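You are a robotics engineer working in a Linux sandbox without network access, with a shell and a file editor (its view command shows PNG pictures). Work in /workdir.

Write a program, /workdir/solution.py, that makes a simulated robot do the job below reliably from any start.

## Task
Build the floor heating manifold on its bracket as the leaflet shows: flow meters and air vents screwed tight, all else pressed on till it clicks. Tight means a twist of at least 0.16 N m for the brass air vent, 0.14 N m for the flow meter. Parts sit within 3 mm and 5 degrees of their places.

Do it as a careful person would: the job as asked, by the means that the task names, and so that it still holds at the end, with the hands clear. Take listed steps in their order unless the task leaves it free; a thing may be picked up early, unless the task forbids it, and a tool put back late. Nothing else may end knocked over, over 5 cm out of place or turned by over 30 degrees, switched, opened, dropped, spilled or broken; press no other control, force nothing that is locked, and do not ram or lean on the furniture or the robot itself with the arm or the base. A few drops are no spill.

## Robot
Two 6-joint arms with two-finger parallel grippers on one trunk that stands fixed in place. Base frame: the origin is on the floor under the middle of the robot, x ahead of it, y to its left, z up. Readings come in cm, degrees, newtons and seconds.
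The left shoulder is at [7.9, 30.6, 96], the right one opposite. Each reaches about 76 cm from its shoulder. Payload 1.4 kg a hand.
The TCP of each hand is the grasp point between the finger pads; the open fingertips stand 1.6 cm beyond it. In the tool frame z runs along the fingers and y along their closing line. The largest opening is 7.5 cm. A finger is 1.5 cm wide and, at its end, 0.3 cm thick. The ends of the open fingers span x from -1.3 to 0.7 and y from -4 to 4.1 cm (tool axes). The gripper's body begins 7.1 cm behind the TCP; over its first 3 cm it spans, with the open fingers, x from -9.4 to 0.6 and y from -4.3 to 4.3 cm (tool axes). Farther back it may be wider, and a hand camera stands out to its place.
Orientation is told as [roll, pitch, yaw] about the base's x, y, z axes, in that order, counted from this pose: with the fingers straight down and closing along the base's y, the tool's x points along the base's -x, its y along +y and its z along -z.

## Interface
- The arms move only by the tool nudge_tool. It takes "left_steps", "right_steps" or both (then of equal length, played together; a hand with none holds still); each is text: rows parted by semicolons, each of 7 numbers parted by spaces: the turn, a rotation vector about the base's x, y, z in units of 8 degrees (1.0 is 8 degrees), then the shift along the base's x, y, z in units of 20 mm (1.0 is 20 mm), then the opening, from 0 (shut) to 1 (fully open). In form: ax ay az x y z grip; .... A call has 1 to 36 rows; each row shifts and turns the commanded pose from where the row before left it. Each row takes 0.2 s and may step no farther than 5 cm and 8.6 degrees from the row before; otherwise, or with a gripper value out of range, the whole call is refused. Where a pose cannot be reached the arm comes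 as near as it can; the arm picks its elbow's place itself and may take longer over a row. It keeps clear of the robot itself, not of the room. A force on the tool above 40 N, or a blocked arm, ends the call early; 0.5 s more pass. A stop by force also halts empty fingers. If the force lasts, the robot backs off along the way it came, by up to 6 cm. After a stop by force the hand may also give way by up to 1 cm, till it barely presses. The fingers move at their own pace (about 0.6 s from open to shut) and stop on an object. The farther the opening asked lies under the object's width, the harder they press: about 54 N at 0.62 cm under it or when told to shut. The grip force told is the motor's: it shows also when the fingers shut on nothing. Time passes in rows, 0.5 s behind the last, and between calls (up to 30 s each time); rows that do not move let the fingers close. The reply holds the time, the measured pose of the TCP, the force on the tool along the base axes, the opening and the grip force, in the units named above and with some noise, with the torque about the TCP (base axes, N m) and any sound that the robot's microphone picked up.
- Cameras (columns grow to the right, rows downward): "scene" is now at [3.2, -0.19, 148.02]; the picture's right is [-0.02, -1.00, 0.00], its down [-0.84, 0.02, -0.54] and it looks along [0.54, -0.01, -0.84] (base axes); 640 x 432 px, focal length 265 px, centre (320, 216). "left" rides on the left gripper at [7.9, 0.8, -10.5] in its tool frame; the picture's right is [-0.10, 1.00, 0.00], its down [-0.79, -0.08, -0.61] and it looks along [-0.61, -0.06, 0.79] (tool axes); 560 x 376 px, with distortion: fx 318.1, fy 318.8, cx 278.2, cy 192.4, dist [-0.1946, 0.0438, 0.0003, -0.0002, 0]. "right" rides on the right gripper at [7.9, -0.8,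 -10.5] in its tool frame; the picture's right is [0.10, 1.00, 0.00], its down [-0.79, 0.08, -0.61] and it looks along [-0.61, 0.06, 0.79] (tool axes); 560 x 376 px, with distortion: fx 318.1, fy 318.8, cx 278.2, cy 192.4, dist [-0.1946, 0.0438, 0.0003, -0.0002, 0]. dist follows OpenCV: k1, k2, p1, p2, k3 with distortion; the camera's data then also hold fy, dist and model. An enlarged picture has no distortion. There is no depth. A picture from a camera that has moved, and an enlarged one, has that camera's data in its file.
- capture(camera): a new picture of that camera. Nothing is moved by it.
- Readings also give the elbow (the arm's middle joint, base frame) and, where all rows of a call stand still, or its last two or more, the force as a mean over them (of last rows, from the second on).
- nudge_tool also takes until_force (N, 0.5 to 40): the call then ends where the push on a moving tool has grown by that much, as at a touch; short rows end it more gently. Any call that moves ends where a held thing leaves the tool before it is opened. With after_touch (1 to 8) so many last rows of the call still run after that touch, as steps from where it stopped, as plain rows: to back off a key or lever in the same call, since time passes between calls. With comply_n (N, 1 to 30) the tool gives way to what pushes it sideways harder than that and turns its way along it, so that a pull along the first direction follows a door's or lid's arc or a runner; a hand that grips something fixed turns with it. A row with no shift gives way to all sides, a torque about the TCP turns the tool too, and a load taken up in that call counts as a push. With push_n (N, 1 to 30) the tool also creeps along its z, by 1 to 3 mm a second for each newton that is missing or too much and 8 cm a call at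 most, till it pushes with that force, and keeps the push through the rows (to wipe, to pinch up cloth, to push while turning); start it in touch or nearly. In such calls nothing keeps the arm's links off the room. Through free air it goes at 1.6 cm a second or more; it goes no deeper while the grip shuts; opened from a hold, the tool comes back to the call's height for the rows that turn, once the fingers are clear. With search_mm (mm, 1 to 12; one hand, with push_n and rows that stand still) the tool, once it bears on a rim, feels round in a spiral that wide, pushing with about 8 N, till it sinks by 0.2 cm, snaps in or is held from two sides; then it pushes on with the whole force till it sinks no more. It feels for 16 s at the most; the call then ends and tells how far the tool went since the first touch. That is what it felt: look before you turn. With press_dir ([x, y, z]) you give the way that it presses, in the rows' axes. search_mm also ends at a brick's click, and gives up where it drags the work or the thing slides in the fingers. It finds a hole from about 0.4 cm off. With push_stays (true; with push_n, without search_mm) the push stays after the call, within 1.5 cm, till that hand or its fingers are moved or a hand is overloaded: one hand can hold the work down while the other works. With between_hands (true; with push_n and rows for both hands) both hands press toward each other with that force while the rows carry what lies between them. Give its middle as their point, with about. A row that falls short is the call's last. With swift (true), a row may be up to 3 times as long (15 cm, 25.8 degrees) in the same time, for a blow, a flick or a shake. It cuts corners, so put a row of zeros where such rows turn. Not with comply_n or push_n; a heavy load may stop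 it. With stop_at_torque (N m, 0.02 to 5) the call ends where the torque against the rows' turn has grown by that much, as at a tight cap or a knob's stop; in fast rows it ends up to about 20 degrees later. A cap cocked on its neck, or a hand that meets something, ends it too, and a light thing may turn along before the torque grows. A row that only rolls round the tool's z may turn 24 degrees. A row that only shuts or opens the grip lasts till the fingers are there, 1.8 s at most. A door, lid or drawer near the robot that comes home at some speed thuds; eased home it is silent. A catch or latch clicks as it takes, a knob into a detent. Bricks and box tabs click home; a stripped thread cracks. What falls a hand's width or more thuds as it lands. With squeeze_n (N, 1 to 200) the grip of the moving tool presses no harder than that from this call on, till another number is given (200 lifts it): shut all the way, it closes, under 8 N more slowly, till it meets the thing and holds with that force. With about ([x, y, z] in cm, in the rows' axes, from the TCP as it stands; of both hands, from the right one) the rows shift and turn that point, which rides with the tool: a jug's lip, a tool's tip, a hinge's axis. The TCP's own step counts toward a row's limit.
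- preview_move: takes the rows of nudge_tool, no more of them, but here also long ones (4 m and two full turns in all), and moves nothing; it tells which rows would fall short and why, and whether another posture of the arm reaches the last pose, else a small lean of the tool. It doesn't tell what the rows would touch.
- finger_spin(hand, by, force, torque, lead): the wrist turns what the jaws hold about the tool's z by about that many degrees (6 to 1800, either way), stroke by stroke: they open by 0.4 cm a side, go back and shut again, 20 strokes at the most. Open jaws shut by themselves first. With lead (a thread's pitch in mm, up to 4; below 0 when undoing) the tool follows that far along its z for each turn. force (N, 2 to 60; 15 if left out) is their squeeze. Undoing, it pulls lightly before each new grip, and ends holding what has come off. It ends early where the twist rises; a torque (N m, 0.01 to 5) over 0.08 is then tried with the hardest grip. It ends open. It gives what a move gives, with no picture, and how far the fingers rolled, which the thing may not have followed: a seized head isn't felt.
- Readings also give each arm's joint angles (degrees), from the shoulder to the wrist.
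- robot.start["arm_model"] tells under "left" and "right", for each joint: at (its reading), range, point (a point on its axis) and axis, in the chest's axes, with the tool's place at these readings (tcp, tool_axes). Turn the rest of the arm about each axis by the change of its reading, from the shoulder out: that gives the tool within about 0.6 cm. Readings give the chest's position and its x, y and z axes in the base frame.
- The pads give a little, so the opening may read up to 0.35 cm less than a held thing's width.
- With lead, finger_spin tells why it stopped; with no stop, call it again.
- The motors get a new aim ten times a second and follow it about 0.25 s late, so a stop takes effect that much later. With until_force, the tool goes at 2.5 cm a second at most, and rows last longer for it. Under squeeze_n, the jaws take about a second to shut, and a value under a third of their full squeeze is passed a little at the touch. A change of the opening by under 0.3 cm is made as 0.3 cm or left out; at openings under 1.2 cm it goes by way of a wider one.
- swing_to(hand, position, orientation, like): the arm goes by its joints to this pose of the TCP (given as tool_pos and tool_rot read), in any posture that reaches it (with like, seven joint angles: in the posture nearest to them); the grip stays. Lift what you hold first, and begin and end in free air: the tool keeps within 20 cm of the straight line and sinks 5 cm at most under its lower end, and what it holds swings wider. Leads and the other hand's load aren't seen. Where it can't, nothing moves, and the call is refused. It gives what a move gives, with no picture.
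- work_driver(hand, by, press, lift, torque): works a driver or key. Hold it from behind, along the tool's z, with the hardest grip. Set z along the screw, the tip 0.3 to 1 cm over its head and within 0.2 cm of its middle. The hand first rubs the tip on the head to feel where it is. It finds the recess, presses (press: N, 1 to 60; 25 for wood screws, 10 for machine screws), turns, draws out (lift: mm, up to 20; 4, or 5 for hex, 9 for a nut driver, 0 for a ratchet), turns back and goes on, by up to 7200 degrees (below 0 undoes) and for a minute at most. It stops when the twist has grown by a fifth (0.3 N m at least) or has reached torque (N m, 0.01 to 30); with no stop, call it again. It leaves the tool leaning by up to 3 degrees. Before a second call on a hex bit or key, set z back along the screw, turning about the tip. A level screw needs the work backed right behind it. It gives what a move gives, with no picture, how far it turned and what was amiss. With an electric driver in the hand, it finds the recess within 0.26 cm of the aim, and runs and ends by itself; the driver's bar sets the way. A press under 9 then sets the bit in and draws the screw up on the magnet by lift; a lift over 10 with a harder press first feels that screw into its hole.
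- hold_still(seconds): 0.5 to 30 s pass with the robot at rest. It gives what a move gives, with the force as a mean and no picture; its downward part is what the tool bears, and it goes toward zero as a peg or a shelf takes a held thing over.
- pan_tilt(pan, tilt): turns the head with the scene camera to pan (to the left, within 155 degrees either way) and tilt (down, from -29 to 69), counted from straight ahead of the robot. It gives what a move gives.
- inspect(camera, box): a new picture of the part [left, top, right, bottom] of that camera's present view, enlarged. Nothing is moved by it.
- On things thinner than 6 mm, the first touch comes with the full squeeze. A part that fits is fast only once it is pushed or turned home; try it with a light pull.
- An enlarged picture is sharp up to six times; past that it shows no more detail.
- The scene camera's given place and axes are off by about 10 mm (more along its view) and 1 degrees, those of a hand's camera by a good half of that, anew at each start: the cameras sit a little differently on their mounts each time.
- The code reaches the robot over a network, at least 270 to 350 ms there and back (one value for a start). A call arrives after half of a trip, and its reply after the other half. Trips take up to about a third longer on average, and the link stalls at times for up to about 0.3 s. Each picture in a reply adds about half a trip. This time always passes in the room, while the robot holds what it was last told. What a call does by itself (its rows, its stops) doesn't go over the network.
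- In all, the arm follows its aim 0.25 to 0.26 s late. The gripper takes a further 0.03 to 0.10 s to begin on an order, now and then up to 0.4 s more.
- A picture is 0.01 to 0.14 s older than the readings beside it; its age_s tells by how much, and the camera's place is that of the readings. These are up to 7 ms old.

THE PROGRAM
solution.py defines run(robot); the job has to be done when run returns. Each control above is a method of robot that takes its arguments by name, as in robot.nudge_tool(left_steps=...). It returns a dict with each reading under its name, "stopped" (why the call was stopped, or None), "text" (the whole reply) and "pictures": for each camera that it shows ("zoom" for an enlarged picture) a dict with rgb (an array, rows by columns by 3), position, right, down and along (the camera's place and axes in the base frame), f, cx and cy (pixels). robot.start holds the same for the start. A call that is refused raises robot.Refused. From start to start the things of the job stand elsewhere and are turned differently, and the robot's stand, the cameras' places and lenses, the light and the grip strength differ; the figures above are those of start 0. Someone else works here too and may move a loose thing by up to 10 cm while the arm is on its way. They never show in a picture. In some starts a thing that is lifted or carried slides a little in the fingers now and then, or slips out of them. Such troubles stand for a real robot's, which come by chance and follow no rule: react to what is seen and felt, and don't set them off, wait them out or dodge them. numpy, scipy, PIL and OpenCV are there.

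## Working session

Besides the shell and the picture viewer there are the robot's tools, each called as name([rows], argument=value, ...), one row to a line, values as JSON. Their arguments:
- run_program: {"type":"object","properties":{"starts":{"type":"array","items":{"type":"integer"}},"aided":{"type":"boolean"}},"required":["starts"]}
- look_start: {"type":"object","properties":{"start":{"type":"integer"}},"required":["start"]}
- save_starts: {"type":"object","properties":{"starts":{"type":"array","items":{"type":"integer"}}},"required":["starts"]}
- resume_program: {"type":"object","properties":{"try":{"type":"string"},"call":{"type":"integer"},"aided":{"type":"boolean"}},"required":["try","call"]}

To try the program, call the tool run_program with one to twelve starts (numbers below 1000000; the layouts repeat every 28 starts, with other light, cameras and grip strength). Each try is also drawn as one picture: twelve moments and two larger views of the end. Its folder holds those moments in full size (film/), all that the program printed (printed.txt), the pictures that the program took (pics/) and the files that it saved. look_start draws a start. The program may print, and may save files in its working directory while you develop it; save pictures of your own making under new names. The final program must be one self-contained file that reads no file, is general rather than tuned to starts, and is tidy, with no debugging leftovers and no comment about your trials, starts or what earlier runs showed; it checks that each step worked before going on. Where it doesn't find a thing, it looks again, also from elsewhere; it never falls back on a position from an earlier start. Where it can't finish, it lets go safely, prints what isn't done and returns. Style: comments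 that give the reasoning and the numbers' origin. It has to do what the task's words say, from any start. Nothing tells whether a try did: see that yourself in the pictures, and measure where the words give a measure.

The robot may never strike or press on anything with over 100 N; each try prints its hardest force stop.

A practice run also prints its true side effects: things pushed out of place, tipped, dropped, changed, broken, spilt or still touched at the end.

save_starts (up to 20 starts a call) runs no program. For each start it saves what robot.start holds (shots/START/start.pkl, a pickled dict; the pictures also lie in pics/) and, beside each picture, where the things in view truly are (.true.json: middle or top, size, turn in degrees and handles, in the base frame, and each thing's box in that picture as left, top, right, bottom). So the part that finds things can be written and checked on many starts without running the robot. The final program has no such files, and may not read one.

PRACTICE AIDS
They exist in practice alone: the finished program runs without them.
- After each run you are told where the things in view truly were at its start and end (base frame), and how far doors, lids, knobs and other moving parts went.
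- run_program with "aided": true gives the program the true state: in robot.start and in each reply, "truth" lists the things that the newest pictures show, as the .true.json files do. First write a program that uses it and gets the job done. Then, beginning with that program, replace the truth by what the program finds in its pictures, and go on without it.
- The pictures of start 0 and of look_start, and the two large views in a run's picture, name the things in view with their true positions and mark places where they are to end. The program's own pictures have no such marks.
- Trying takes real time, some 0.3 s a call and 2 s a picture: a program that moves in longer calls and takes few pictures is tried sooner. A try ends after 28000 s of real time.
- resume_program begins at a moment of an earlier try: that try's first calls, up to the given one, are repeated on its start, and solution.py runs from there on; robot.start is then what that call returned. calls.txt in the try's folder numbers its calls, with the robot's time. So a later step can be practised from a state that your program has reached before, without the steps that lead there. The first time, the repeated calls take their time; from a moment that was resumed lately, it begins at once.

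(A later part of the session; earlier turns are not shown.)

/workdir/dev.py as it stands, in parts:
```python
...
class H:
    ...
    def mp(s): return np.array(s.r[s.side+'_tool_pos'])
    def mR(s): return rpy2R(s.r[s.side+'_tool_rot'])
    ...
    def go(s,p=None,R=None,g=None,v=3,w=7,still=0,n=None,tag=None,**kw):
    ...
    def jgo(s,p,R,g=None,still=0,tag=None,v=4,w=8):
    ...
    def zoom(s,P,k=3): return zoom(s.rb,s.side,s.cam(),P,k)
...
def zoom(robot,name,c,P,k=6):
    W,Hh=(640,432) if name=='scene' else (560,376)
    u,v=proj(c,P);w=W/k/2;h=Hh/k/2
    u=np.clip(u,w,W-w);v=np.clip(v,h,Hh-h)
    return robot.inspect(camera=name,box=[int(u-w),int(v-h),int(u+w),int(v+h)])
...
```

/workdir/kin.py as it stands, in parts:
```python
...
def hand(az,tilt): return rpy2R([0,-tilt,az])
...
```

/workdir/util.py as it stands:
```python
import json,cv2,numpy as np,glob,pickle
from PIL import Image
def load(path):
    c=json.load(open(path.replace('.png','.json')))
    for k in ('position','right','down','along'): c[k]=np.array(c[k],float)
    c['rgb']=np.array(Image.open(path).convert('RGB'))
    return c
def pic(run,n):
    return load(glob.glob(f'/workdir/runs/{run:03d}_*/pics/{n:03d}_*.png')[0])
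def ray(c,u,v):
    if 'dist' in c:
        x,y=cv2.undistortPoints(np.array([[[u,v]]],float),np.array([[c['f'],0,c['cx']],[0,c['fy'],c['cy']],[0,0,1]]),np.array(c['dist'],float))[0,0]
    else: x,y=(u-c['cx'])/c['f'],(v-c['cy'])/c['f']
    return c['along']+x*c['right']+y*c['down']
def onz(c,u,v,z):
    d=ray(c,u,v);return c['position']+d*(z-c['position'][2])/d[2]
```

View /workdir/tmp/a.png

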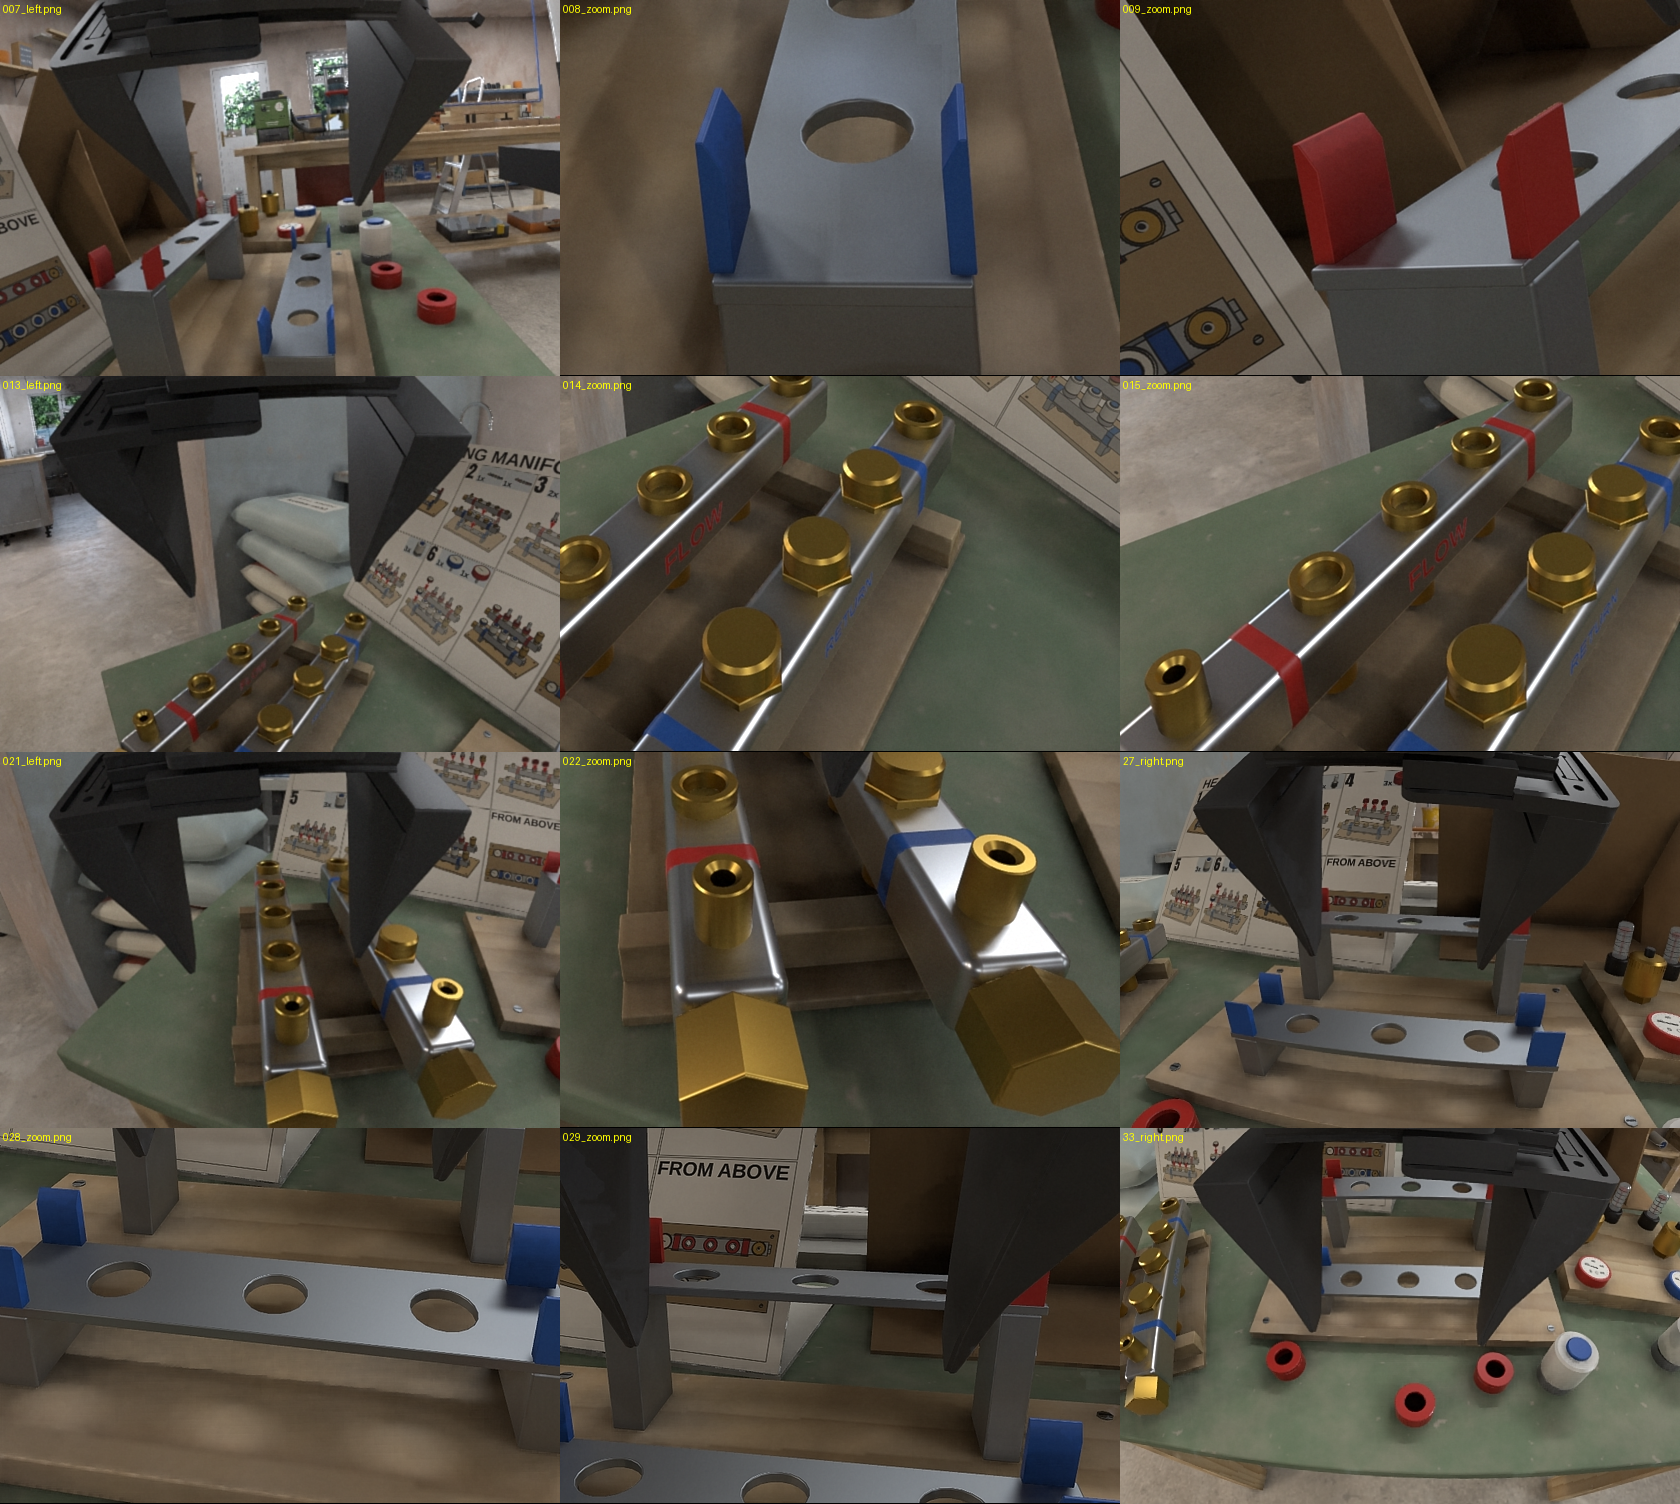

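```bash
cd /workdir; mkdir -p src; cat > src/00_base.py <<'EOF'
import cv2
import numpy as np
from scipy.spatial import ConvexHull
from scipy.spatial.transform import Rotation

UP = np.array([0.0, 0.0, 1.0])
FINGERS_DOWN = np.diag([-1.0, 1.0, -1.0])       # the tool's axes at roll = pitch = yaw = 0


# ---------------------------------------------------------------- poses (4 x 4, cm and degrees)

def rot(vector):
    """The rotation by a rotation vector in degrees."""
    return cv2.Rodrigues(np.radians(np.asarray(vector, float)))[0]


def rotvec(R):
    return np.degrees(Rotation.from_matrix(R).as_rotvec())


def pose(position=(0, 0, 0), R=None):
    T = np.eye(4)
    T[:3, 3] = position
    if R is not None:
        T[:3, :3] = R
    return T


def flat(position, yaw=0.0):
    return pose(position, rot([0, 0, yaw]))


def inv(T):
    return pose(-T[:3, :3].T @ T[:3, 3], T[:3, :3].T)


def carry(T, points):
    return np.asarray(points, float) @ T[:3, :3].T + T[:3, 3]


def nudged(T, step, about=None):
    """T turned by step[3:] about a point (its own origin if none is given) and shifted by step[:3]."""
    about = T[:3, 3] if about is None else np.asarray(about, float)
    R = rot(step[3:])
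    return pose(about - R @ about + step[:3], R) @ T


def gap(goal, T):
    """The step for nudged() that takes T to goal."""
    return np.r_[goal[:3, 3] - T[:3, 3], rotvec(goal[:3, :3] @ T[:3, :3].T)]


def norm(v):
    return float(np.linalg.norm(v))


def unit(v):
    return np.asarray(v, float) / np.linalg.norm(v, axis=-1, keepdims=True)


def yaw_of(T):
    return float(np.degrees(np.arctan2(T[1, 0], T[0, 0])))


def lean_of(T):
    return float(np.degrees(np.arccos(np.clip(T[2, 2], -1, 1))))


def wrap(angle):
    return (angle + 180.0) % 360.0 - 180.0


def attitude(azimuth, tilt):
    """Tool axes with a level closing line, the fingers raised by tilt from straight down toward azimuth."""
    return rot([0, 0, azimuth]) @ rot([0, -tilt, 0]) @ FINGERS_DOWN

EOF
cat > src/10_shape.py <<'EOF'

# ---------------------------------------------------------------- shapes: visible edges and solid bodies

class Shape:
    """Edges to look for in pictures, and convex solids that hide edges and block the hand."""

    def __init__(self):
        self.lines, self.rings, self.cones, self.solids, self.corners = [], [], [], [], []

    def solid(self, corners):
        corners = np.asarray(corners, float)
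        self.corners.append(corners)
        self.solids.append(np.unique(ConvexHull(corners).equations.round(7), axis=0))

    def outline(self, corners, closed=True):
        corners = np.asarray(corners, float)
        ends = np.roll(corners, -1, axis=0)
        self.lines += list(zip(corners, ends))[:len(corners) - (not closed)]

    def box(self, xs, ys, zs, edges='top sides bottom'):
        level = [[(xs[i], ys[j], z) for i, j in ((0, 0), (0, 1), (1, 1), (1, 0))] for z in zs]
        self.solid(level[0] + level[1])
        if 'bottom' in edges:
            self.outline(level[0])
        if 'top' in edges:
            self.outline(level[1])
        if 'sides' in edges:
            self.lines += [(np.array(a, float), np.array(b, float)) for a, b in zip(*level)]

    def ring(self, radius, z, at=(0, 0)):
        self.rings.append((at[0], at[1], z, radius))

    def lathe(self, profile, at=(0, 0), rings=None):
        """A turned body from (radius, z) pairs; rings names the pairs that show as edges (all if None)."""
        turn = np.arange(20) * np.pi / 10
        for i, (r, z) in enumerate(profile):
            if rings is None or i in rings:
                self.ring(r, z, at)
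        for (r0, z0), (r1, z1) in zip(profile, profile[1:]):
            if z1 > z0:
                self.cones.append((at[0], at[1], z0, r0, z1, r1))
                self.solid([(at[0] + r * np.cos(a), at[1] + r * np.sin(a), z)
                            for r, z in ((r0, z0), (r1, z1)) for a in turn])

    def edges(self, eye, step):
        """Points along all edges as seen from eye, with their tangents and the number of their curve."""
        lines, curves = list(self.lines), []
        for x, y, z0, r0, z1, r1 in self.cones:
            slope = (r1 - r0) / (z1 - z0)
            cosine = (r0 + slope * (eye[2] - z0)) / max(np.hypot(eye[0] - x, eye[1] - y), 1e-6)
            if abs(cosine) < 1 and z1 - z0 > 0.25:
                for side in (-1, 1):
                    a = np.arctan2(eye[1] - y, eye[0] - x) + side * np.arccos(cosine)
                    lines.append([np.array([x + r * np.cos(a), y + r * np.sin(a), z])
                                  for r, z in ((r0, z0), (r1, z1))])
        for a, b in lines:
            n = max(2, int(norm(b - a) / step))
            share = (np.arange(n)[:, None] + 0.5) / n
            curves.append((a + share * (b - a), np.tile(unit(b - a), (n, 1))))
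        for x, y, z, r in self.rings:
            n = max(10, int(2 * np.pi * r / step))
            a = np.arctan2(y - eye[1], x - eye[0]) + (np.arange(n) + 0.5) * 2 * np.pi / n
            curves.append((np.c_[x + r * np.cos(a), y + r * np.sin(a), np.full(n, z)],
                           np.c_[-np.sin(a), np.cos(a), np.zeros(n)]))
        return (np.vstack([c[0] for c in curves]), np.vstack([c[1] for c in curves]),
                np.concatenate([np.full(len(c[0]), i) for i, c in enumerate(curves)]))

    def hides(self, points, eye, grow=-0.02):
        """Which points lie behind a solid, seen from eye (all in this shape's frame)."""
        hidden = np.zeros(len(points), bool)
        rays = eye - points
        lengths = np.einsum('ij,ij->i', rays, rays)
        for planes, corners in zip(self.solids, self.corners):
            middle = corners.mean(0)
            share = np.clip(np.einsum('ij,ij->i', middle - points, rays) / lengths, 0, 1)
            reach = np.linalg.norm(corners - middle, axis=1).max() + 2 * abs(grow)
            near = ~hidden & (np.linalg.norm(points + share[:, None] * rays - middle, axis=1) < reach)
            if near.any():
                outside = points[near] @ planes[:, :3].T + planes[:, 3] - grow
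                rate = rays[near] @ planes[:, :3].T
                cut = -outside / np.where(np.abs(rate) < 1e-9, 1e-9, rate)
                enter = np.where(rate <= -1e-9, cut, 0).max(1)
                leave = np.where(rate > -1e-9, cut, 1).min(1)
                hidden[near] = leave > enter
        return hidden

    def distance(self, points):
        """About how far each point lies outside the solids (negative within)."""
        return np.min([(points @ planes[:, :3].T + planes[:, 3]).max(1) for planes in self.solids], axis=0)

EOF
cat > src/20_view.py <<'EOF'

# ---------------------------------------------------------------- pictures, and fitting shapes to them

class View:
    """One picture with its lens; read is the camera's pose as the robot tells it."""

    def __init__(self, picture):
        self.rgb = np.asarray(picture['rgb'])
        self.height, self.width = self.rgb.shape[:2]
        axes = np.array([picture['right'], picture['down'], picture['along']], float).T
        self.read = pose(picture['position'], Rotation.from_matrix(axes).as_matrix())
        self.focal = np.array([picture['f'], picture.get('fy', picture['f'])], float)
        # The told centre counts from the picture's corner, pixel indices from the first pixel's middle.
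        self.centre = np.array([picture['cx'], picture['cy']], float) - 0.5
        self.dist = np.array(picture['dist'], float) if 'dist' in picture else None
        self.smooth = cv2.GaussianBlur(self.rgb.astype(np.float32), (0, 0), 0.8)

    def project(self, points):
        """Pixels of points given in the camera's frame."""
        xy = points[..., :2] / np.maximum(points[..., 2:], 0.1)
        if self.dist is not None:
            k1, k2, p1, p2, k3 = self.dist
            x, y = xy[..., 0], xy[..., 1]
            r2 = x * x + y * y
            k = 1 + r2 * (k1 + r2 * (k2 + r2 * k3))
            xy = np.stack([x * k + 2 * p1 * x * y + p2 * (r2 + 2 * x * x),
                           y * k + p1 * (r2 + 2 * y * y) + 2 * p2 * x * y], -1)
        return xy * self.focal + self.centre

    def rays(self, pixels):
        """Directions in the camera's frame through these pixels."""
        xy = (np.asarray(pixels, float).reshape(-1, 2) - self.centre) / self.focal
        if self.dist is not None:
            xy = cv2.undistortPoints(xy[:, None], np.eye(3), self.dist)[:, 0]
        return np.c_[xy, np.ones(len(xy))]

    def inside(self, pixels, margin=2):
        return np.all((pixels > margin) & (pixels < np.array([self.width, self.height]) - 1 - margin), axis=-1)

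    def sample(self, image, pixels):
        pixels = np.asarray(pixels, np.float32)
        return cv2.remap(image, pixels[..., 0], pixels[..., 1], cv2.INTER_LINEAR,
                         borderMode=cv2.BORDER_REPLICATE)


class Trace:
    """The edge points of one shape that a view can see."""

    def __init__(self, view, shape, in_camera, covers=(), spacing=4.0):
        """in_camera is the shape's pose in the camera's frame; covers holds (shape, such a pose, margin)."""
        self.view = view
        eye = inv(in_camera)[:3, 3]
        middle = np.vstack(shape.corners).mean(0)
        points, tangents, curve = shape.edges(eye, spacing * norm(eye - middle) / view.focal[0])
        seen = carry(in_camera, points)
        keep = (seen[:, 2] > 2) & view.inside(view.project(seen), 3)
        keep[keep] = ~shape.hides(points[keep], eye)
        for cover, cover_pose, margin in covers:
            back = inv(cover_pose)
            keep[keep] = ~cover.hides(carry(back, seen[keep]), back[:3, 3], margin)
        self.points, self.tangents, self.curve = points[keep], tangents[keep], curve[keep]

    def __len__(self):
        return len(self.points)

    def pixels(self, in_camera):
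        return self.view.project(carry(in_camera, self.points))

    def normals(self, in_camera):
        along = self.view.project(carry(in_camera, self.points + 0.01 * self.tangents)) - self.pixels(in_camera)
        return unit(along[:, ::-1] * [1, -1] + 1e-12)

    def snap(self, in_camera, reach):
        """For each point the nearest clear edge across its curve: pixel, normal and a weight from 0 to 1."""
        pixels, normals = self.pixels(in_camera), self.normals(in_camera)
        offsets = np.arange(-reach - 1.5, reach + 1.6, 0.5)
        across = pixels[:, None] + offsets[None, :, None] * normals[:, None]
        along = normals[:, None, ::-1] * [1, -1]
        colour = sum(self.view.sample(self.view.smooth, across + s * along) for s in (-1.3, 0, 1.3)) / 3
        # Neighbours on one curve share their evidence, which lifts faint edges out of the grain.
        shared = colour.copy()
        close = (np.diff(self.curve) == 0) & (np.linalg.norm(np.diff(pixels, axis=0), axis=1) < 8)
        both = np.r_[False, close] & np.r_[close, False]
        shared[both] = (np.roll(colour, 1, 0)[both] + 2 * colour[both] + np.roll(colour, -1, 0)[both]) / 4
        # Contrast relative to brightness, so that dark and bright edges count alike.
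        slope = (shared[:, 2:] - shared[:, :-2]) / (shared[:, 1:-1].mean(2, keepdims=True) + 25)
        strength = np.linalg.norm(slope, axis=2)
        offsets = offsets[2:-2]
        left, middle, right = strength[:, :-2], strength[:, 1:-1], strength[:, 2:]
        merit = np.where((middle >= left) & (middle > right), middle / (middle + 0.08), 0)
        best = np.argmax(merit * np.exp(-0.7 * (offsets / reach) ** 2), axis=1)
        rows = np.arange(len(best))
        a, b, c = left[rows, best], middle[rows, best], right[rows, best]
        shift = offsets[best] + 0.5 * np.clip(0.5 * (a - c) / np.minimum(a - 2 * b + c, -1e-9), -0.5, 0.5)
        weight = np.where(merit[rows, best] > 0, b * b / (b * b + 0.035 ** 2), 0)
        return pixels + shift[:, None] * normals, normals, weight

    def agreement(self, in_camera, reach, blur=1.0):
        """How well the picture's edges run along the curves, for each shift of up to reach pixels."""
        view = self.view
        image = cv2.GaussianBlur(view.smooth, (0, 0), blur)
        level = image.mean(2, keepdims=True) + 25
        gx, gy = (cv2.Sobel(image, cv2.CV_32F, *d, scale=0.125) / level for d in ((1, 0), (0, 1)))
        power = (gx * gx + gy * gy).sum(2) + (0.05 / blur) ** 2
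        fields = [(gx * gx - gy * gy).sum(2) / power, 2 * (gx * gy).sum(2) / power]
        pixels, normals = self.pixels(in_camera), self.normals(in_camera)
        keep = view.inside(pixels, 0)
        u, v = np.round(pixels[keep]).astype(int).T
        nx, ny = normals[keep].T
        total = np.zeros((2 * reach + 1, 2 * reach + 1), np.float32)
        for field, share in zip(fields, (nx * nx - ny * ny, 2 * nx * ny)):
            if len(u):
                pattern = np.zeros((np.ptp(v) + 1, np.ptp(u) + 1), np.float32)
                np.add.at(pattern, (v - v.min(), u - u.min()), share)
                window = np.pad(field, reach)[v.min():v.max() + 2 * reach + 1, u.min():u.max() + 2 * reach + 1]
                total += cv2.matchTemplate(window, pattern, cv2.TM_CCORR)
        return total / max(len(self), 1)

EOF
cat > cal.py <<'EOF'
"""offline geometry calibration: joint fit of dims + camera poses"""
import sys
for f in ('00_base','10_shape','20_view'): exec(open(f'/workdir/src/{f}.py').read())
from util import pic,load
from PIL import Image
np.set_printoptions(precision=3,suppress=True,linewidth=160)
def overlay(view,items,scale=2,name=None,flip=False):
    im=cv2.resize(np.clip(view.rgb*1.3,0,255).astype(np.uint8),None,fx=scale,fy=scale,interpolation=cv2.INTER_CUBIC)
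    for px,col in items:
        for p in px:
            u,v=(p+.5)*scale-.5
            cv2.circle(im,(int(round(u*8)),int(round(v*8))),8,col,-1,cv2.LINE_AA,3)
    if flip: im=im[::-1,::-1].copy()
    if name: Image.fromarray(im).save(name)
    return im
def tile(ims,cols,name,scale=1):
    ims=[cv2.resize(i,None,fx=scale,fy=scale,interpolation=cv2.INTER_AREA) for i in ims]
    h=max(i.shape[0] for i in ims);w=max(i.shape[1] for i in ims)
    M=np.zeros((h*((len(ims)+cols-1)//cols),w*cols,3),np.uint8)
    for k,i in enumerate(ims): M[k//cols*h:k//cols*h+i.shape[0],k%cols*w:k%cols*w+i.shape[1]]=i
    Image.fromarray(M).save(name)
def pnp(view,P,px):
    r=view.rays(px)[:,:2]
    T0=None
    ok,rv_,t=cv2.solvePnP(np.array(P,float),r.astype(float),np.eye(3),None,flags=cv2.SOLVEPNP_SQPNP)
    return pose(t.ravel(),cv2.Rodrigues(rv_)[0])
def bundle(maker,dims,free,groups,reaches=(6,4,3,2,2,1.5),covers=None,verbose=True,prior=.2):
    """groups: list of dict(views=[..], T=shape pose in camera, key=shape index). maker(dims)->list of shapes"""
    dims=dict(dims);d0=dict(dims)
    for reach in reaches:
        shapes=maker(dims)
        alt=[maker({**dims,k:dims[k]+1e-4}) for k in free]
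        n=len(free)+6*len(groups);Hs=np.zeros((n,n));g=np.zeros(n);stat=[]
        for gi,G in enumerate(groups):
            sh=shapes[G.get('key',0)];T=G['T'];eye=inv(T)[:3,3];res=[]
            for v in G['views']:
                tr=Trace(v,sh,T,G.get('covers',()))
                if len(tr)<5: continue
                q,nn,w=tr.snap(T,reach);px=tr.pixels(T);r=((q-px)*nn).sum(1)
                w=w/(1+(r/(reach*.35))**2)**2
                J=np.zeros((len(r),n))
                step=4*norm(eye-np.vstack(sh.corners).mean(0))/v.focal[0]
                P0=sh.edges(eye,step)[0]
                from scipy.spatial import cKDTree
                idx=cKDTree(P0).query(tr.points)[1]
                for k,a in enumerate(alt):
                    P1=a[G.get('key',0)].edges(eye,step)[0]
                    if len(P1)==len(P0): J[:,k]=((v.project(carry(T,P1[idx]))-px)*nn).sum(1)/1e-4
                for k in range(6):
                    d=np.zeros(6);d[k]=1e-4
                    J[:,len(free)+6*gi+k]=((tr.pixels(nudged(T,d))-px)*nn).sum(1)/1e-4
                Hs+=J.T@(J*w[:,None]);g+=J.T@(w*r);res.append((len(r),w.mean().round(2),np.sqrt((w*r*r).sum()/w.sum()).round(2)))
            stat.append(res)
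        reg=np.r_[np.full(len(free),1/prior**2),np.tile([1,1,1,.3,.3,.3],len(groups))]
        g[:len(free)]-=np.array([dims[k]-d0[k] for k in free])/prior**2
        x=np.linalg.solve(Hs+np.diag(reg),g)
        for k,f in enumerate(free): dims[f]+=x[k]
        for gi,G in enumerate(groups): G['T']=nudged(G['T'],x[len(free)+6*gi:len(free)+6*gi+6])
    if verbose:
        print({k:round(float(dims[k]),3) for k in free});print([[tuple(map(float,s)) for s in r] for r in stat])
    return dims
def search(view,shape,T,reach,covers=(),blur=1.5):
    best=None
    for s in (0.94,0.97,1,1.03,1.06):
        Ts=T.copy();Ts[:3,3]*=s
        tr=Trace(view,shape,Ts,covers);A=tr.agreement(Ts,reach,blur)
        v,u=np.unravel_index(A.argmax(),A.shape)
        if best is None or A.max()>best[0]:
            z=np.median(carry(Ts,tr.points)[:,2])
            Ts[:2,3]+=np.array([u-reach,v-reach])*z/view.focal
            best=(A.max(),Ts)
    return best[1],best[0]
EOF
cat > c1.py <<'EOF'
from cal import *
D=dict(bx=9.5,by=16,bz=1.2,bx0=5.0,rz0=4.2,rz1=8.2,rx=10.,rw=2.05,rl=9.3,rt=.3,hr=1.05,pitch=5.5,cy0=7.7,cy1=9.3,cin=1.65,cout=2.05,ch=2.2,pw=2.0,sx=8,sy=14.5,sr=.38,ctop=1.95)
def mk(d):
    s=Shape()
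    s.box((d['bx0']-d['bx'],d['bx0']+d['bx']),(-d['by'],d['by']),(0,d['bz']),'top')
    for x,z in ((0,d['rz0']),(d['rx'],d['rz1'])):
        s.box((x-d['rw'],x+d['rw']),(-d['rl'],d['rl']),(z-d['rt'],z),'top bottom')
        for y in (-1,0,1): s.ring(d['hr'],z,(x,y*d['pitch']))
        for sg in (-1,1):
            s.box((x-d['pw'],x+d['pw']),(sg*d['cy0'],sg*d['cy1']),(d['bz'],z-d['rt']),'sides bottom')
            for sx in (-1,1):
                prof=[(d['cin'],0),(d['cin'],d['ch']-.5),(d['ctop'],d['ch']),(d['cout'],d['ch']),(d['cout'],0)]
                s.solid([(x+sx*a,sg*y,z+b) for a,b in prof for y in (d['cy0'],d['cy1'])])
                for y in (d['cy0'],d['cy1']): s.outline([(x+sx*a,sg*y,z+b) for a,b in prof],False)
                for a,b in (prof[0],prof[3],prof[4]): s.outline([(x+sx*a,sg*y,z+b) for y in (d['cy0'],d['cy1'])],False)
    for a in (-1,1):
        for b in (-1,1): s.ring(d['sr'],d['bz']+.03,(d['bx0']+a*d['sx'],b*d['sy']))
    return [s]
B=flat([52.8,-6.5,74],-.4)
G=[]
for vs in ([(3,6),(7,2),(7,3)],[(7,7),(7,8),(7,9)],[(7,27),(7,28),(7,29)],[(7,33)],[(6,47)],[(6,21)]):
    V=[View(pic(*a)) for a in vs]
    T=inv(V[0].read)@B
    T,sc=search(V[0],mk(D)[0],T,40);print(sc)
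    G.append(dict(views=V[:1],T=T,all=V))
bundle(mk,D,[],G,(8,6,5,4,3,3,2))
for g in G: g['views']=g['all']
D=bundle(mk,D,[k for k in D if k!='pitch'],G,(5,4,4,3,3,2,2,2))
ims=[]
for g in G:
    C=B@inv(g['T']);print(gap(C,g['views'][0].read))
    for v in g['views']: ims.append(overlay(v,[(Trace(v,mk(D)[0],g['T']).pixels(g['T']),(0,255,0))],1.5))
tile([ims[i] for i in (0,3,4,7)],2,'tmp/a.png')
EOF
ls runs/007_start0/pics/*.png | head -6; time python3 c1.py
```

```text
runs/007_start0/pics/000_left.png
runs/007_start0/pics/000_right.png
runs/007_start0/pics/000_scene.png
runs/007_start0/pics/002_zoom.png
runs/007_start0/pics/003_zoom.png
runs/007_start0/pics/007_left.png
0.6776895
0.50503206
0.27327493
0.2591459
0.2830269
0.6757527
{}
[[(1718.0, 0.45, 0.37)], [(983.0, 0.46, 0.36)], [(1300.0, 0.17, 0.5)], [(996.0, 0.16, 0.51)], [(881.0, 0.18, 0.49)], [(881.0, 0.41, 0.4)]]
{'bx': 9.478, 'by': 15.994, 'bz': 0.997, 'bx0': 4.972, 'rz0': 4.315, 'rz1': 8.287, 'rx': 10.009, 'rw': 1.998, 'rl': 9.394, 'rt': 0.341, 'hr': 1.037, 'cy0': 7.819, 'cy1': 9.382, 'cin': 1.669, 'cout': 2.053, 'ch': 2.215, 'pw': 1.968, 'sx': 7.938, 'sy': 14.529, 'sr': 0.354, 'ctop': 1.936}
[[(1685.0, 0.73, 0.23), (1587.0, 0.72, 0.23), (1494.0, 0.77, 0.21)], [(963.0, 0.53, 0.33), (686.0, 0.55, 0.29), (645.0, 0.41, 0.38)], [(1287.0, 0.19, 0.5), (1223.0, 0.15, 0.52), (1467.0, 0.15, 0.51)], [(987.0, 0.21, 0.45)], [(866.0, 0.2, 0.5)], [(865.0, 0.52, 0.35)]]
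[-0.254  0.437 -0.078 -0.452  0.113 -0.306]
[-0.274  0.651 -0.066 -0.136 -1.955  0.167]
[-0.242 -0.306 -0.182  0.42   1.418 -1.9  ]
[ 0.44  -1.517 -0.489  1.984  0.897 -1.248]
[ 1.211 -0.323  0.559  0.562  1.988 -1.906]
[-0.575 -0.047 -0.196 -0.326 -1.724 -0.076]
real	0m11.143s
user	0m18.751s
sys	0m0.307s
```

```bash
cd /workdir; python3 - <<'EOF'
s=open('cal.py').read()
s+='''
def search6(view,shape,T,reach=60,covers=(),blur=2,rng=(-5,-2.5,0,2.5,5),pivot=13):
    best=(-1,None)
    for rz in rng:
      for rx in (-3,0,3):
        for ry in (-3,0,3):
          for s in (.95,1,1.05):
            tr0=Trace(view,shape,T,covers,6) if best[1] is None else tr0
            mid=np.median(carry(T,tr0.points),axis=0)
            Ts=nudged(T,np.r_[mid*(s-1),rx,ry,rz],mid)
            A=tr0.agreement(Ts,reach,blur)
            v,u=np.unravel_index(A.argmax(),A.shape)
            if A.max()>best[0]:
                Ts[:2,3]+=np.array([u-reach,v-reach])*mid[2]*s/view.focal
                best=(A.max(),Ts)
    return best[1],best[0]
'''
open('cal.py','w').write(s)
s=open('c1.py').read().replace('search(V[0],mk(D)[0],T,40)','search6(V[0],mk(D)[0],T,50) if len(G) in (2,3,4) else search(V[0],mk(D)[0],T,40)')
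s=s.replace("rz0=4.2,rz1=8.2","rz0=4.3,rz1=8.3").replace("rw=2.05,rl=9.3","rw=2.0,rl=9.4").replace("cy0=7.7,cy1=9.3","cy0=7.8,cy1=9.4").replace("(8,6,5,4,3,3,2)","(12,10,8,8,6,5,4,3,3,2)")
open('c1.py','w').write(s)
EOF
time python3 c1.py
```

```text
0.75696087
0.53670037
0.4943548
0.4292303
0.5432782
0.6962628
{}
[[(1678.0, 0.51, 0.35)], [(958.0, 0.48, 0.36)], [(1297.0, 0.34, 0.45)], [(970.0, 0.37, 0.36)], [(895.0, 0.48, 0.35)], [(867.0, 0.42, 0.42)]]
{'bx': 9.464, 'by': 16.002, 'bz': 1.062, 'bx0': 4.947, 'rz0': 4.381, 'rz1': 8.358, 'rx': 10.004, 'rw': 1.993, 'rl': 9.423, 'rt': 0.356, 'hr': 1.035, 'cy0': 7.823, 'cy1': 9.384, 'cin': 1.67, 'cout': 2.053, 'ch': 2.217, 'pw': 1.962, 'sx': 8.002, 'sy': 14.513, 'sr': 0.378, 'ctop': 1.932}
[[(1705.0, 0.73, 0.23), (1591.0, 0.72, 0.23), (1501.0, 0.76, 0.21)], [(970.0, 0.51, 0.35), (685.0, 0.61, 0.25), (647.0, 0.49, 0.32)], [(1301.0, 0.58, 0.28), (1185.0, 0.62, 0.28), (1500.0, 0.5, 0.31)], [(970.0, 0.48, 0.26)], [(902.0, 0.57, 0.28)], [(871.0, 0.53, 0.33)]]
[-0.123  0.451  0.147 -0.458  0.246 -0.31 ]
[-0.264  0.658  0.01  -0.128 -1.941  0.128]
[-0.181 -0.419 -0.219  2.38   1.986 -2.584]
[ 0.125 -0.013  0.313  0.612  1.61  -4.265]
[ 0.02  -0.064  0.383  1.408  1.406 -4.201]
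[-0.526 -0.022 -0.117 -0.351 -1.628 -0.111]
real	0m21.498s
user	0m28.473s
sys	0m1.239s
```

View /workdir/tmp/a.png

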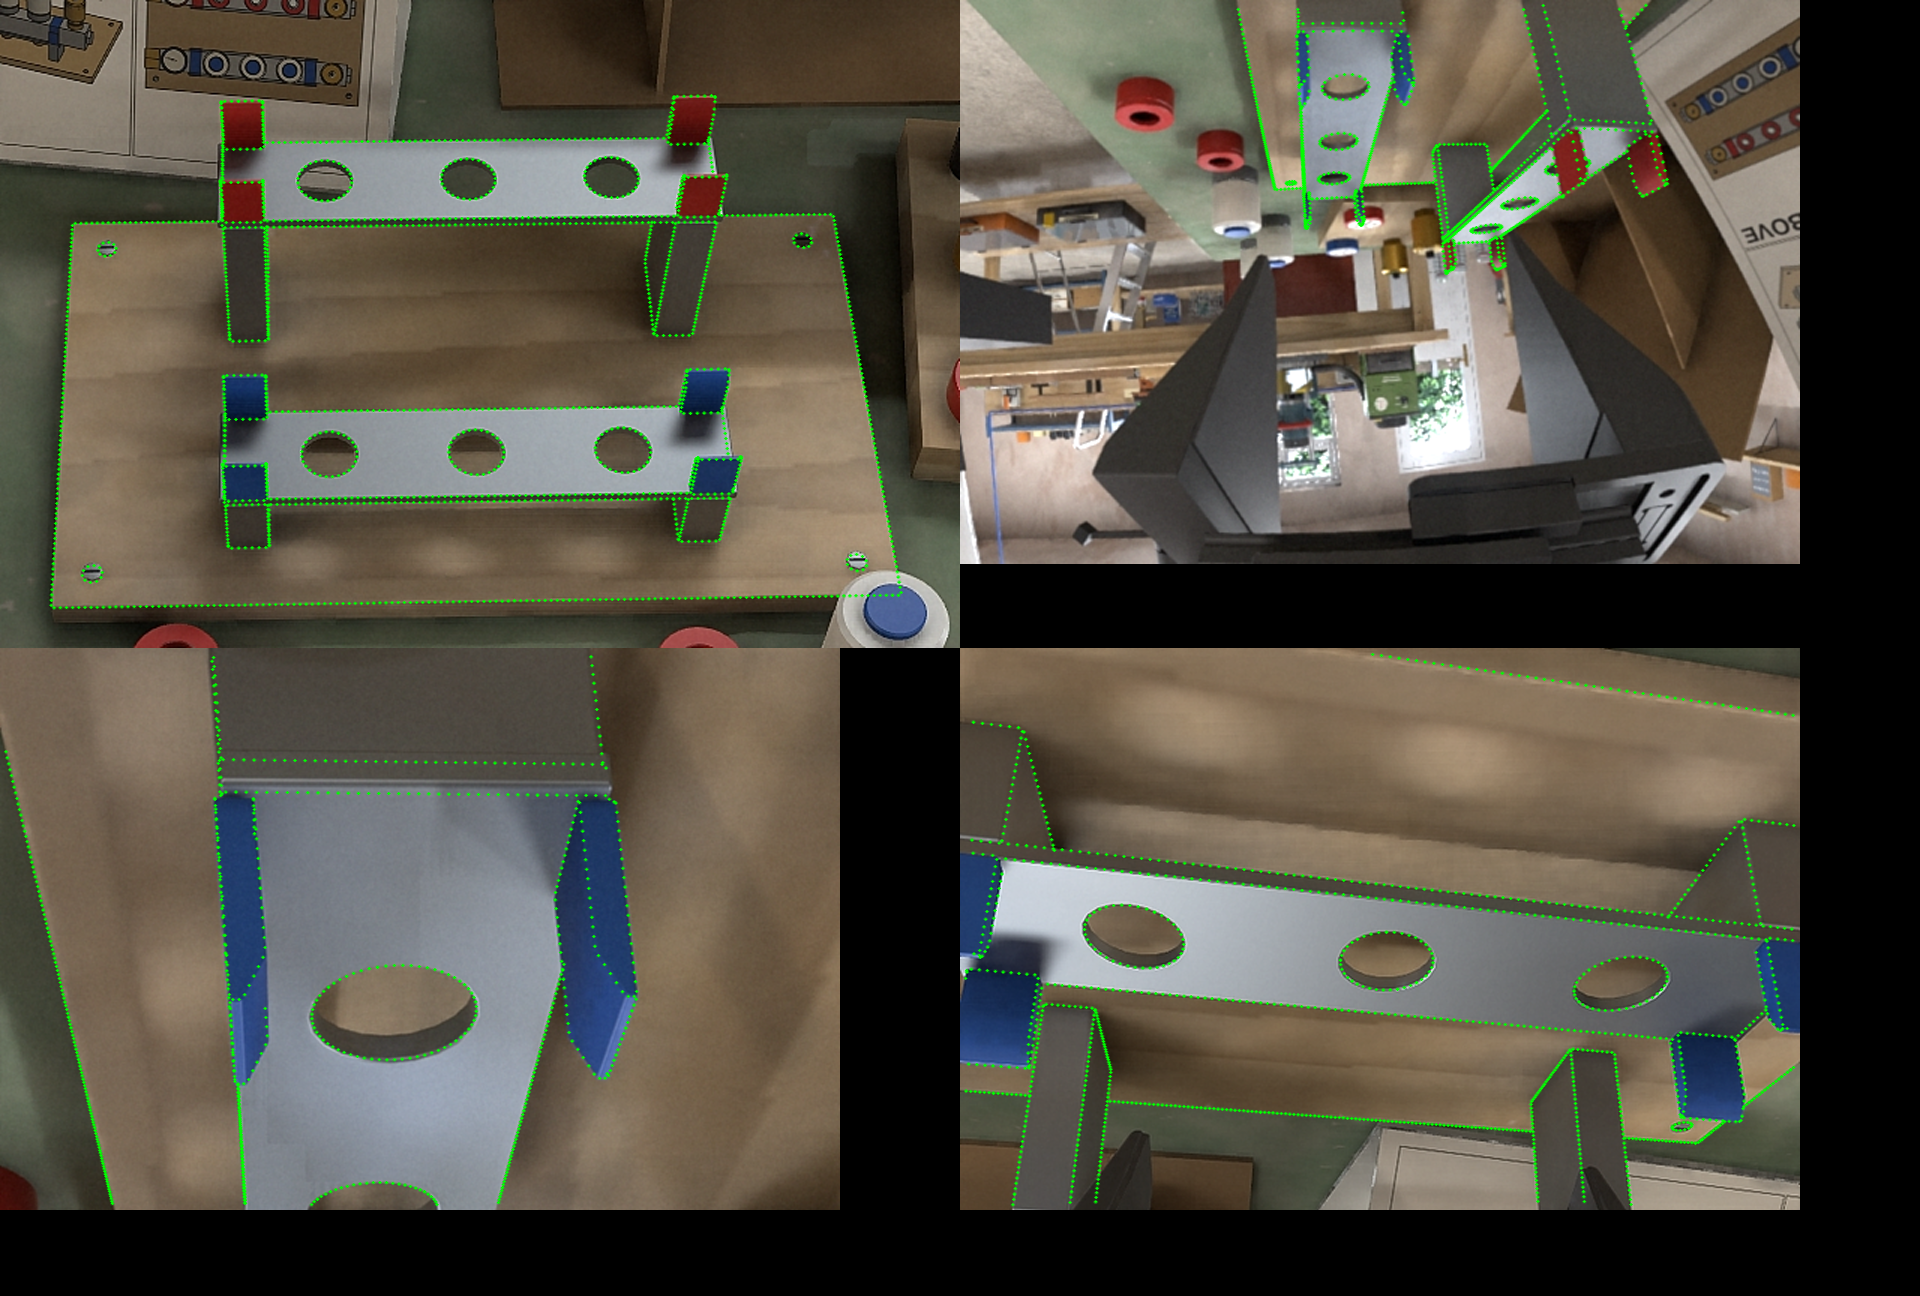

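```bash
cd /workdir
cat > exp.py <<'EOF'
def run(robot):
    L=H(robot,'left');R=H(robot,'right')
    sc=robot.start['pictures']['scene']
    R.jgo([24,-50,98],hand(-10,0),still=3,tag='floor')
    for g in (1,.5,0.0):
        R.go(g=g,still=4,tag='g');R.pic();R.zoom(R.mp()+[0,0,1],2.5)
    R.go(g=1,still=2)
    R.jgo([46,-14,96],hand(20,45));R.jgo([52,-4,92],hand(75,60),still=3,tag='side')
    robot.capture(camera='scene')
    zoom(robot,'scene',sc,R.mp()+R.mR()@[0,0,-7],3.2);zoom(robot,'scene',sc,R.mp()+R.mR()@[-1,0,-2],6)
    R.go(g=0,still=4,tag='shut')
    zoom(robot,'scene',sc,R.mp()+R.mR()@[-1,0,-2],6)
    R.jgo([46,-14,96],hand(20,45));R.jgo([40,-6,96],hand(0,0),g=1,still=3,tag='front')
    L.jgo([38,14,100],hand(-60,30));L.jgo([42,4,103],hand(-90,52),still=3,tag='obs');L.pic();L.zoom(R.mp()+[2,0,4],1.8)
    R.go(g=0,still=4,tag='shut');L.zoom(R.mp()+[2,0,4],1.8);L.zoom(R.mp()+[0,0,0],6)
EOF
cat kin.py dev.py exp.py > solution.py
```

```text
(no output)
```

run_program(starts=[0], aided=true)

```text
start 0: the program ran to its end; ended at 35 s after 26 calls; force stops 0; side effects: none; picture: runs/008_start0/film.png
truly, at the start (base frame, cm): red flow bar middle [49.3, 28.2, 78.3], turned 23.0 degrees; blue return bar middle [52.4, 20.8, 78.3], turned 23.0 degrees; flow meter middle [68.7, -28.8, 78.6], turned -97.0 degrees; flow meter middle [68.0, -34.7, 78.6], turned -97.0 degrees; flow meter middle [67.2, -40.7, 78.6], turned -97.0 degrees; red locking collar middle [45.2, 4.8, 74.9], turned -81.0 degrees; red locking collar middle [41.5, -7.4, 74.9], turned -108.0 degrees; red locking collar middle [44.7, -14.5, 74.9], turned -66.0 degrees; brass air vent middle [62.7, -28.1, 78.3], turned -97.0 degrees; brass air vent middle [61.3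, -40.0, 78.3], turned -97.0 degrees; white valve head middle [44.8, -20.9, 76.7], turned -63.0 degrees; white valve head middle [46.9, -34.9, 76.7], turned -100.0 degrees; white valve head middle [43.7, -44.6, 76.7], turned -88.0 degrees; red thermometer middle [56.2, -27.3, 75.8], turned -97.0 degrees; blue thermometer middle [54.8, -39.2, 75.8], turned -97.0 degrees; bar rest middle [51.5, 24.8, 75.3], turned -67.0 degrees
truly, at the end (base frame, cm): red flow bar middle [49.3, 28.2, 78.3], turned 23.0 degrees; blue return bar middle [52.4, 20.8, 78.3], turned 23.0 degrees; flow meter middle [68.7, -28.8, 78.6], turned -97.0 degrees; flow meter middle [68.0, -34.7, 78.6], turned -97.0 degrees; flow meter middle [67.2, -40.7, 78.6], turned -97.0 degrees; red locking collar middle [45.2, 4.8, 74.9], turned -81.0 degrees; red locking collar middle [41.5, -7.4, 74.9], turned -108.0 degrees; red locking collar middle [44.7, -14.5, 74.9], turned -66.0 degrees; brass air vent middle [62.7, -28.1, 78.3], turned -97.0 degrees; brass air vent middle [61.3, -40.0, 78.3], turned -97.0 degrees; white valve head middle [44.8, -20.9, 76.7], turned -63.0 degrees; white valve head middle [46.9, -34.9, 76.7], turned -100.0 degrees; white valve head middle [43.7, -44.6, 76.7], turned -88.0 degrees; red thermometer middle [56.2, -27.3, 75.8], turned -97.0 degrees; blue thermometer middle [54.8, -39.2, 75.8], turned -97.0 degrees; drilled parts block middle [61.7, -34.0, 75.1], turned -97.0 degrees
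floor r t 2.7 cmd [ 24. -50.  98.] p [23.7, -49.78, 98.0] [0.1, 0.4, -10.7] F [-1.3, 1.4, -1.1] T [-0.01, -0.01, -0.02] w 7.51 0.2 []
g r t 4.5 cmd [ 24. -50.  98.] p [23.71, -49.79, 98.01] [0.1, 0.4, -10.7] F [-1.4, 0.7, 0.2] T [0.01, 0.04, -0.03] w 7.51 0.1 []
g r t 7.5 cmd [ 24. -50.  98.] p [23.71, -49.81, 98.03] [0.0, 0.3, -10.7] F [-0.1, -0.1, -0.5] T [0.02, 0.01, -0.06] w 3.8 0.1 []
g r t 10.5 cmd [ 24. -50.  98.] p [23.75, -49.87, 97.98] [0.0, 0.2, -10.7] F [0.4, 0.5, 0.5] T [0.02, 0.0, -0.02] w 0.0 41.6 []
side r t 19.8 cmd [52. -4. 92.] p [51.88, -4.1, 91.99] [0.9, -59.2, 73.5] F [-2.2, 0.4, -0.8] T [0.0, 0.02, 0.0] w 7.42 0.0 []
shut r t 23.3 cmd [52. -4. 92.] p [51.85, -4.11, 91.95] [0.9, -59.2, 73.5] F [-1.6, -0.4, 0.0] T [-0.03, 0.04, -0.05] w 0.0 40.4 []
UNREACHABLE [40, -6, 96] [0. 0. 0.] [32.00318927 44.86482021 46.72682659 88.         89.99493739 32.00048551] 0.22333110748543245
obs l t 31.1 cmd [ 42.   4. 103.] p [41.98, 4.18, 102.89] [-0.5, -51.5, -88.9] F [-2.3, 0.0, -1.6] T [0.06, -0.01, -0.02] w 7.51 0.1 []
shut r t 33.7 cmd [ 46. -14.  96.] p [46.17, -13.95, 96.06] [0.0, -45.5, 20.5] F [0.1, 0.7, -0.1] T [0.01, -0.04, 0.04] w 0.0 40.1 []
```

```bash
cd /workdir; P=runs/008_start0/pics; ls $P/*.png | xargs -n1 basename | tr '\n' ' '; F=($(ls $P/*.png | tail -n +4)); python3 - "${F[@]}" <<'EOF'
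import sys,numpy as np
from PIL import Image,ImageDraw
F=sys.argv[1:]
F=[F[i] for i in (0,4,7,8,11,13)]
M=Image.new('RGB',(640*3,432*2))
for k,f in enumerate(F):
    i=Image.open(f).convert('RGB');i=Image.fromarray((255*(np.array(i)/255)**.6).astype('uint8'));ImageDraw.Draw(i).text((3,3),f[-13:],fill=(255,255,0));M.paste(i,(k%3*640,k//3*432))
M.save('tmp/a.png')
EOF
```

```text
000_left.png 000_right.png 000_scene.png 003_right.png 004_zoom.png 007_right.png 008_zoom.png 011_right.png 012_zoom.png 017_scene.png 018_zoom.png 019_zoom.png 021_zoom.png 026_left.png 028_zoom.png 030_zoom.png 031_zoom.png 
```

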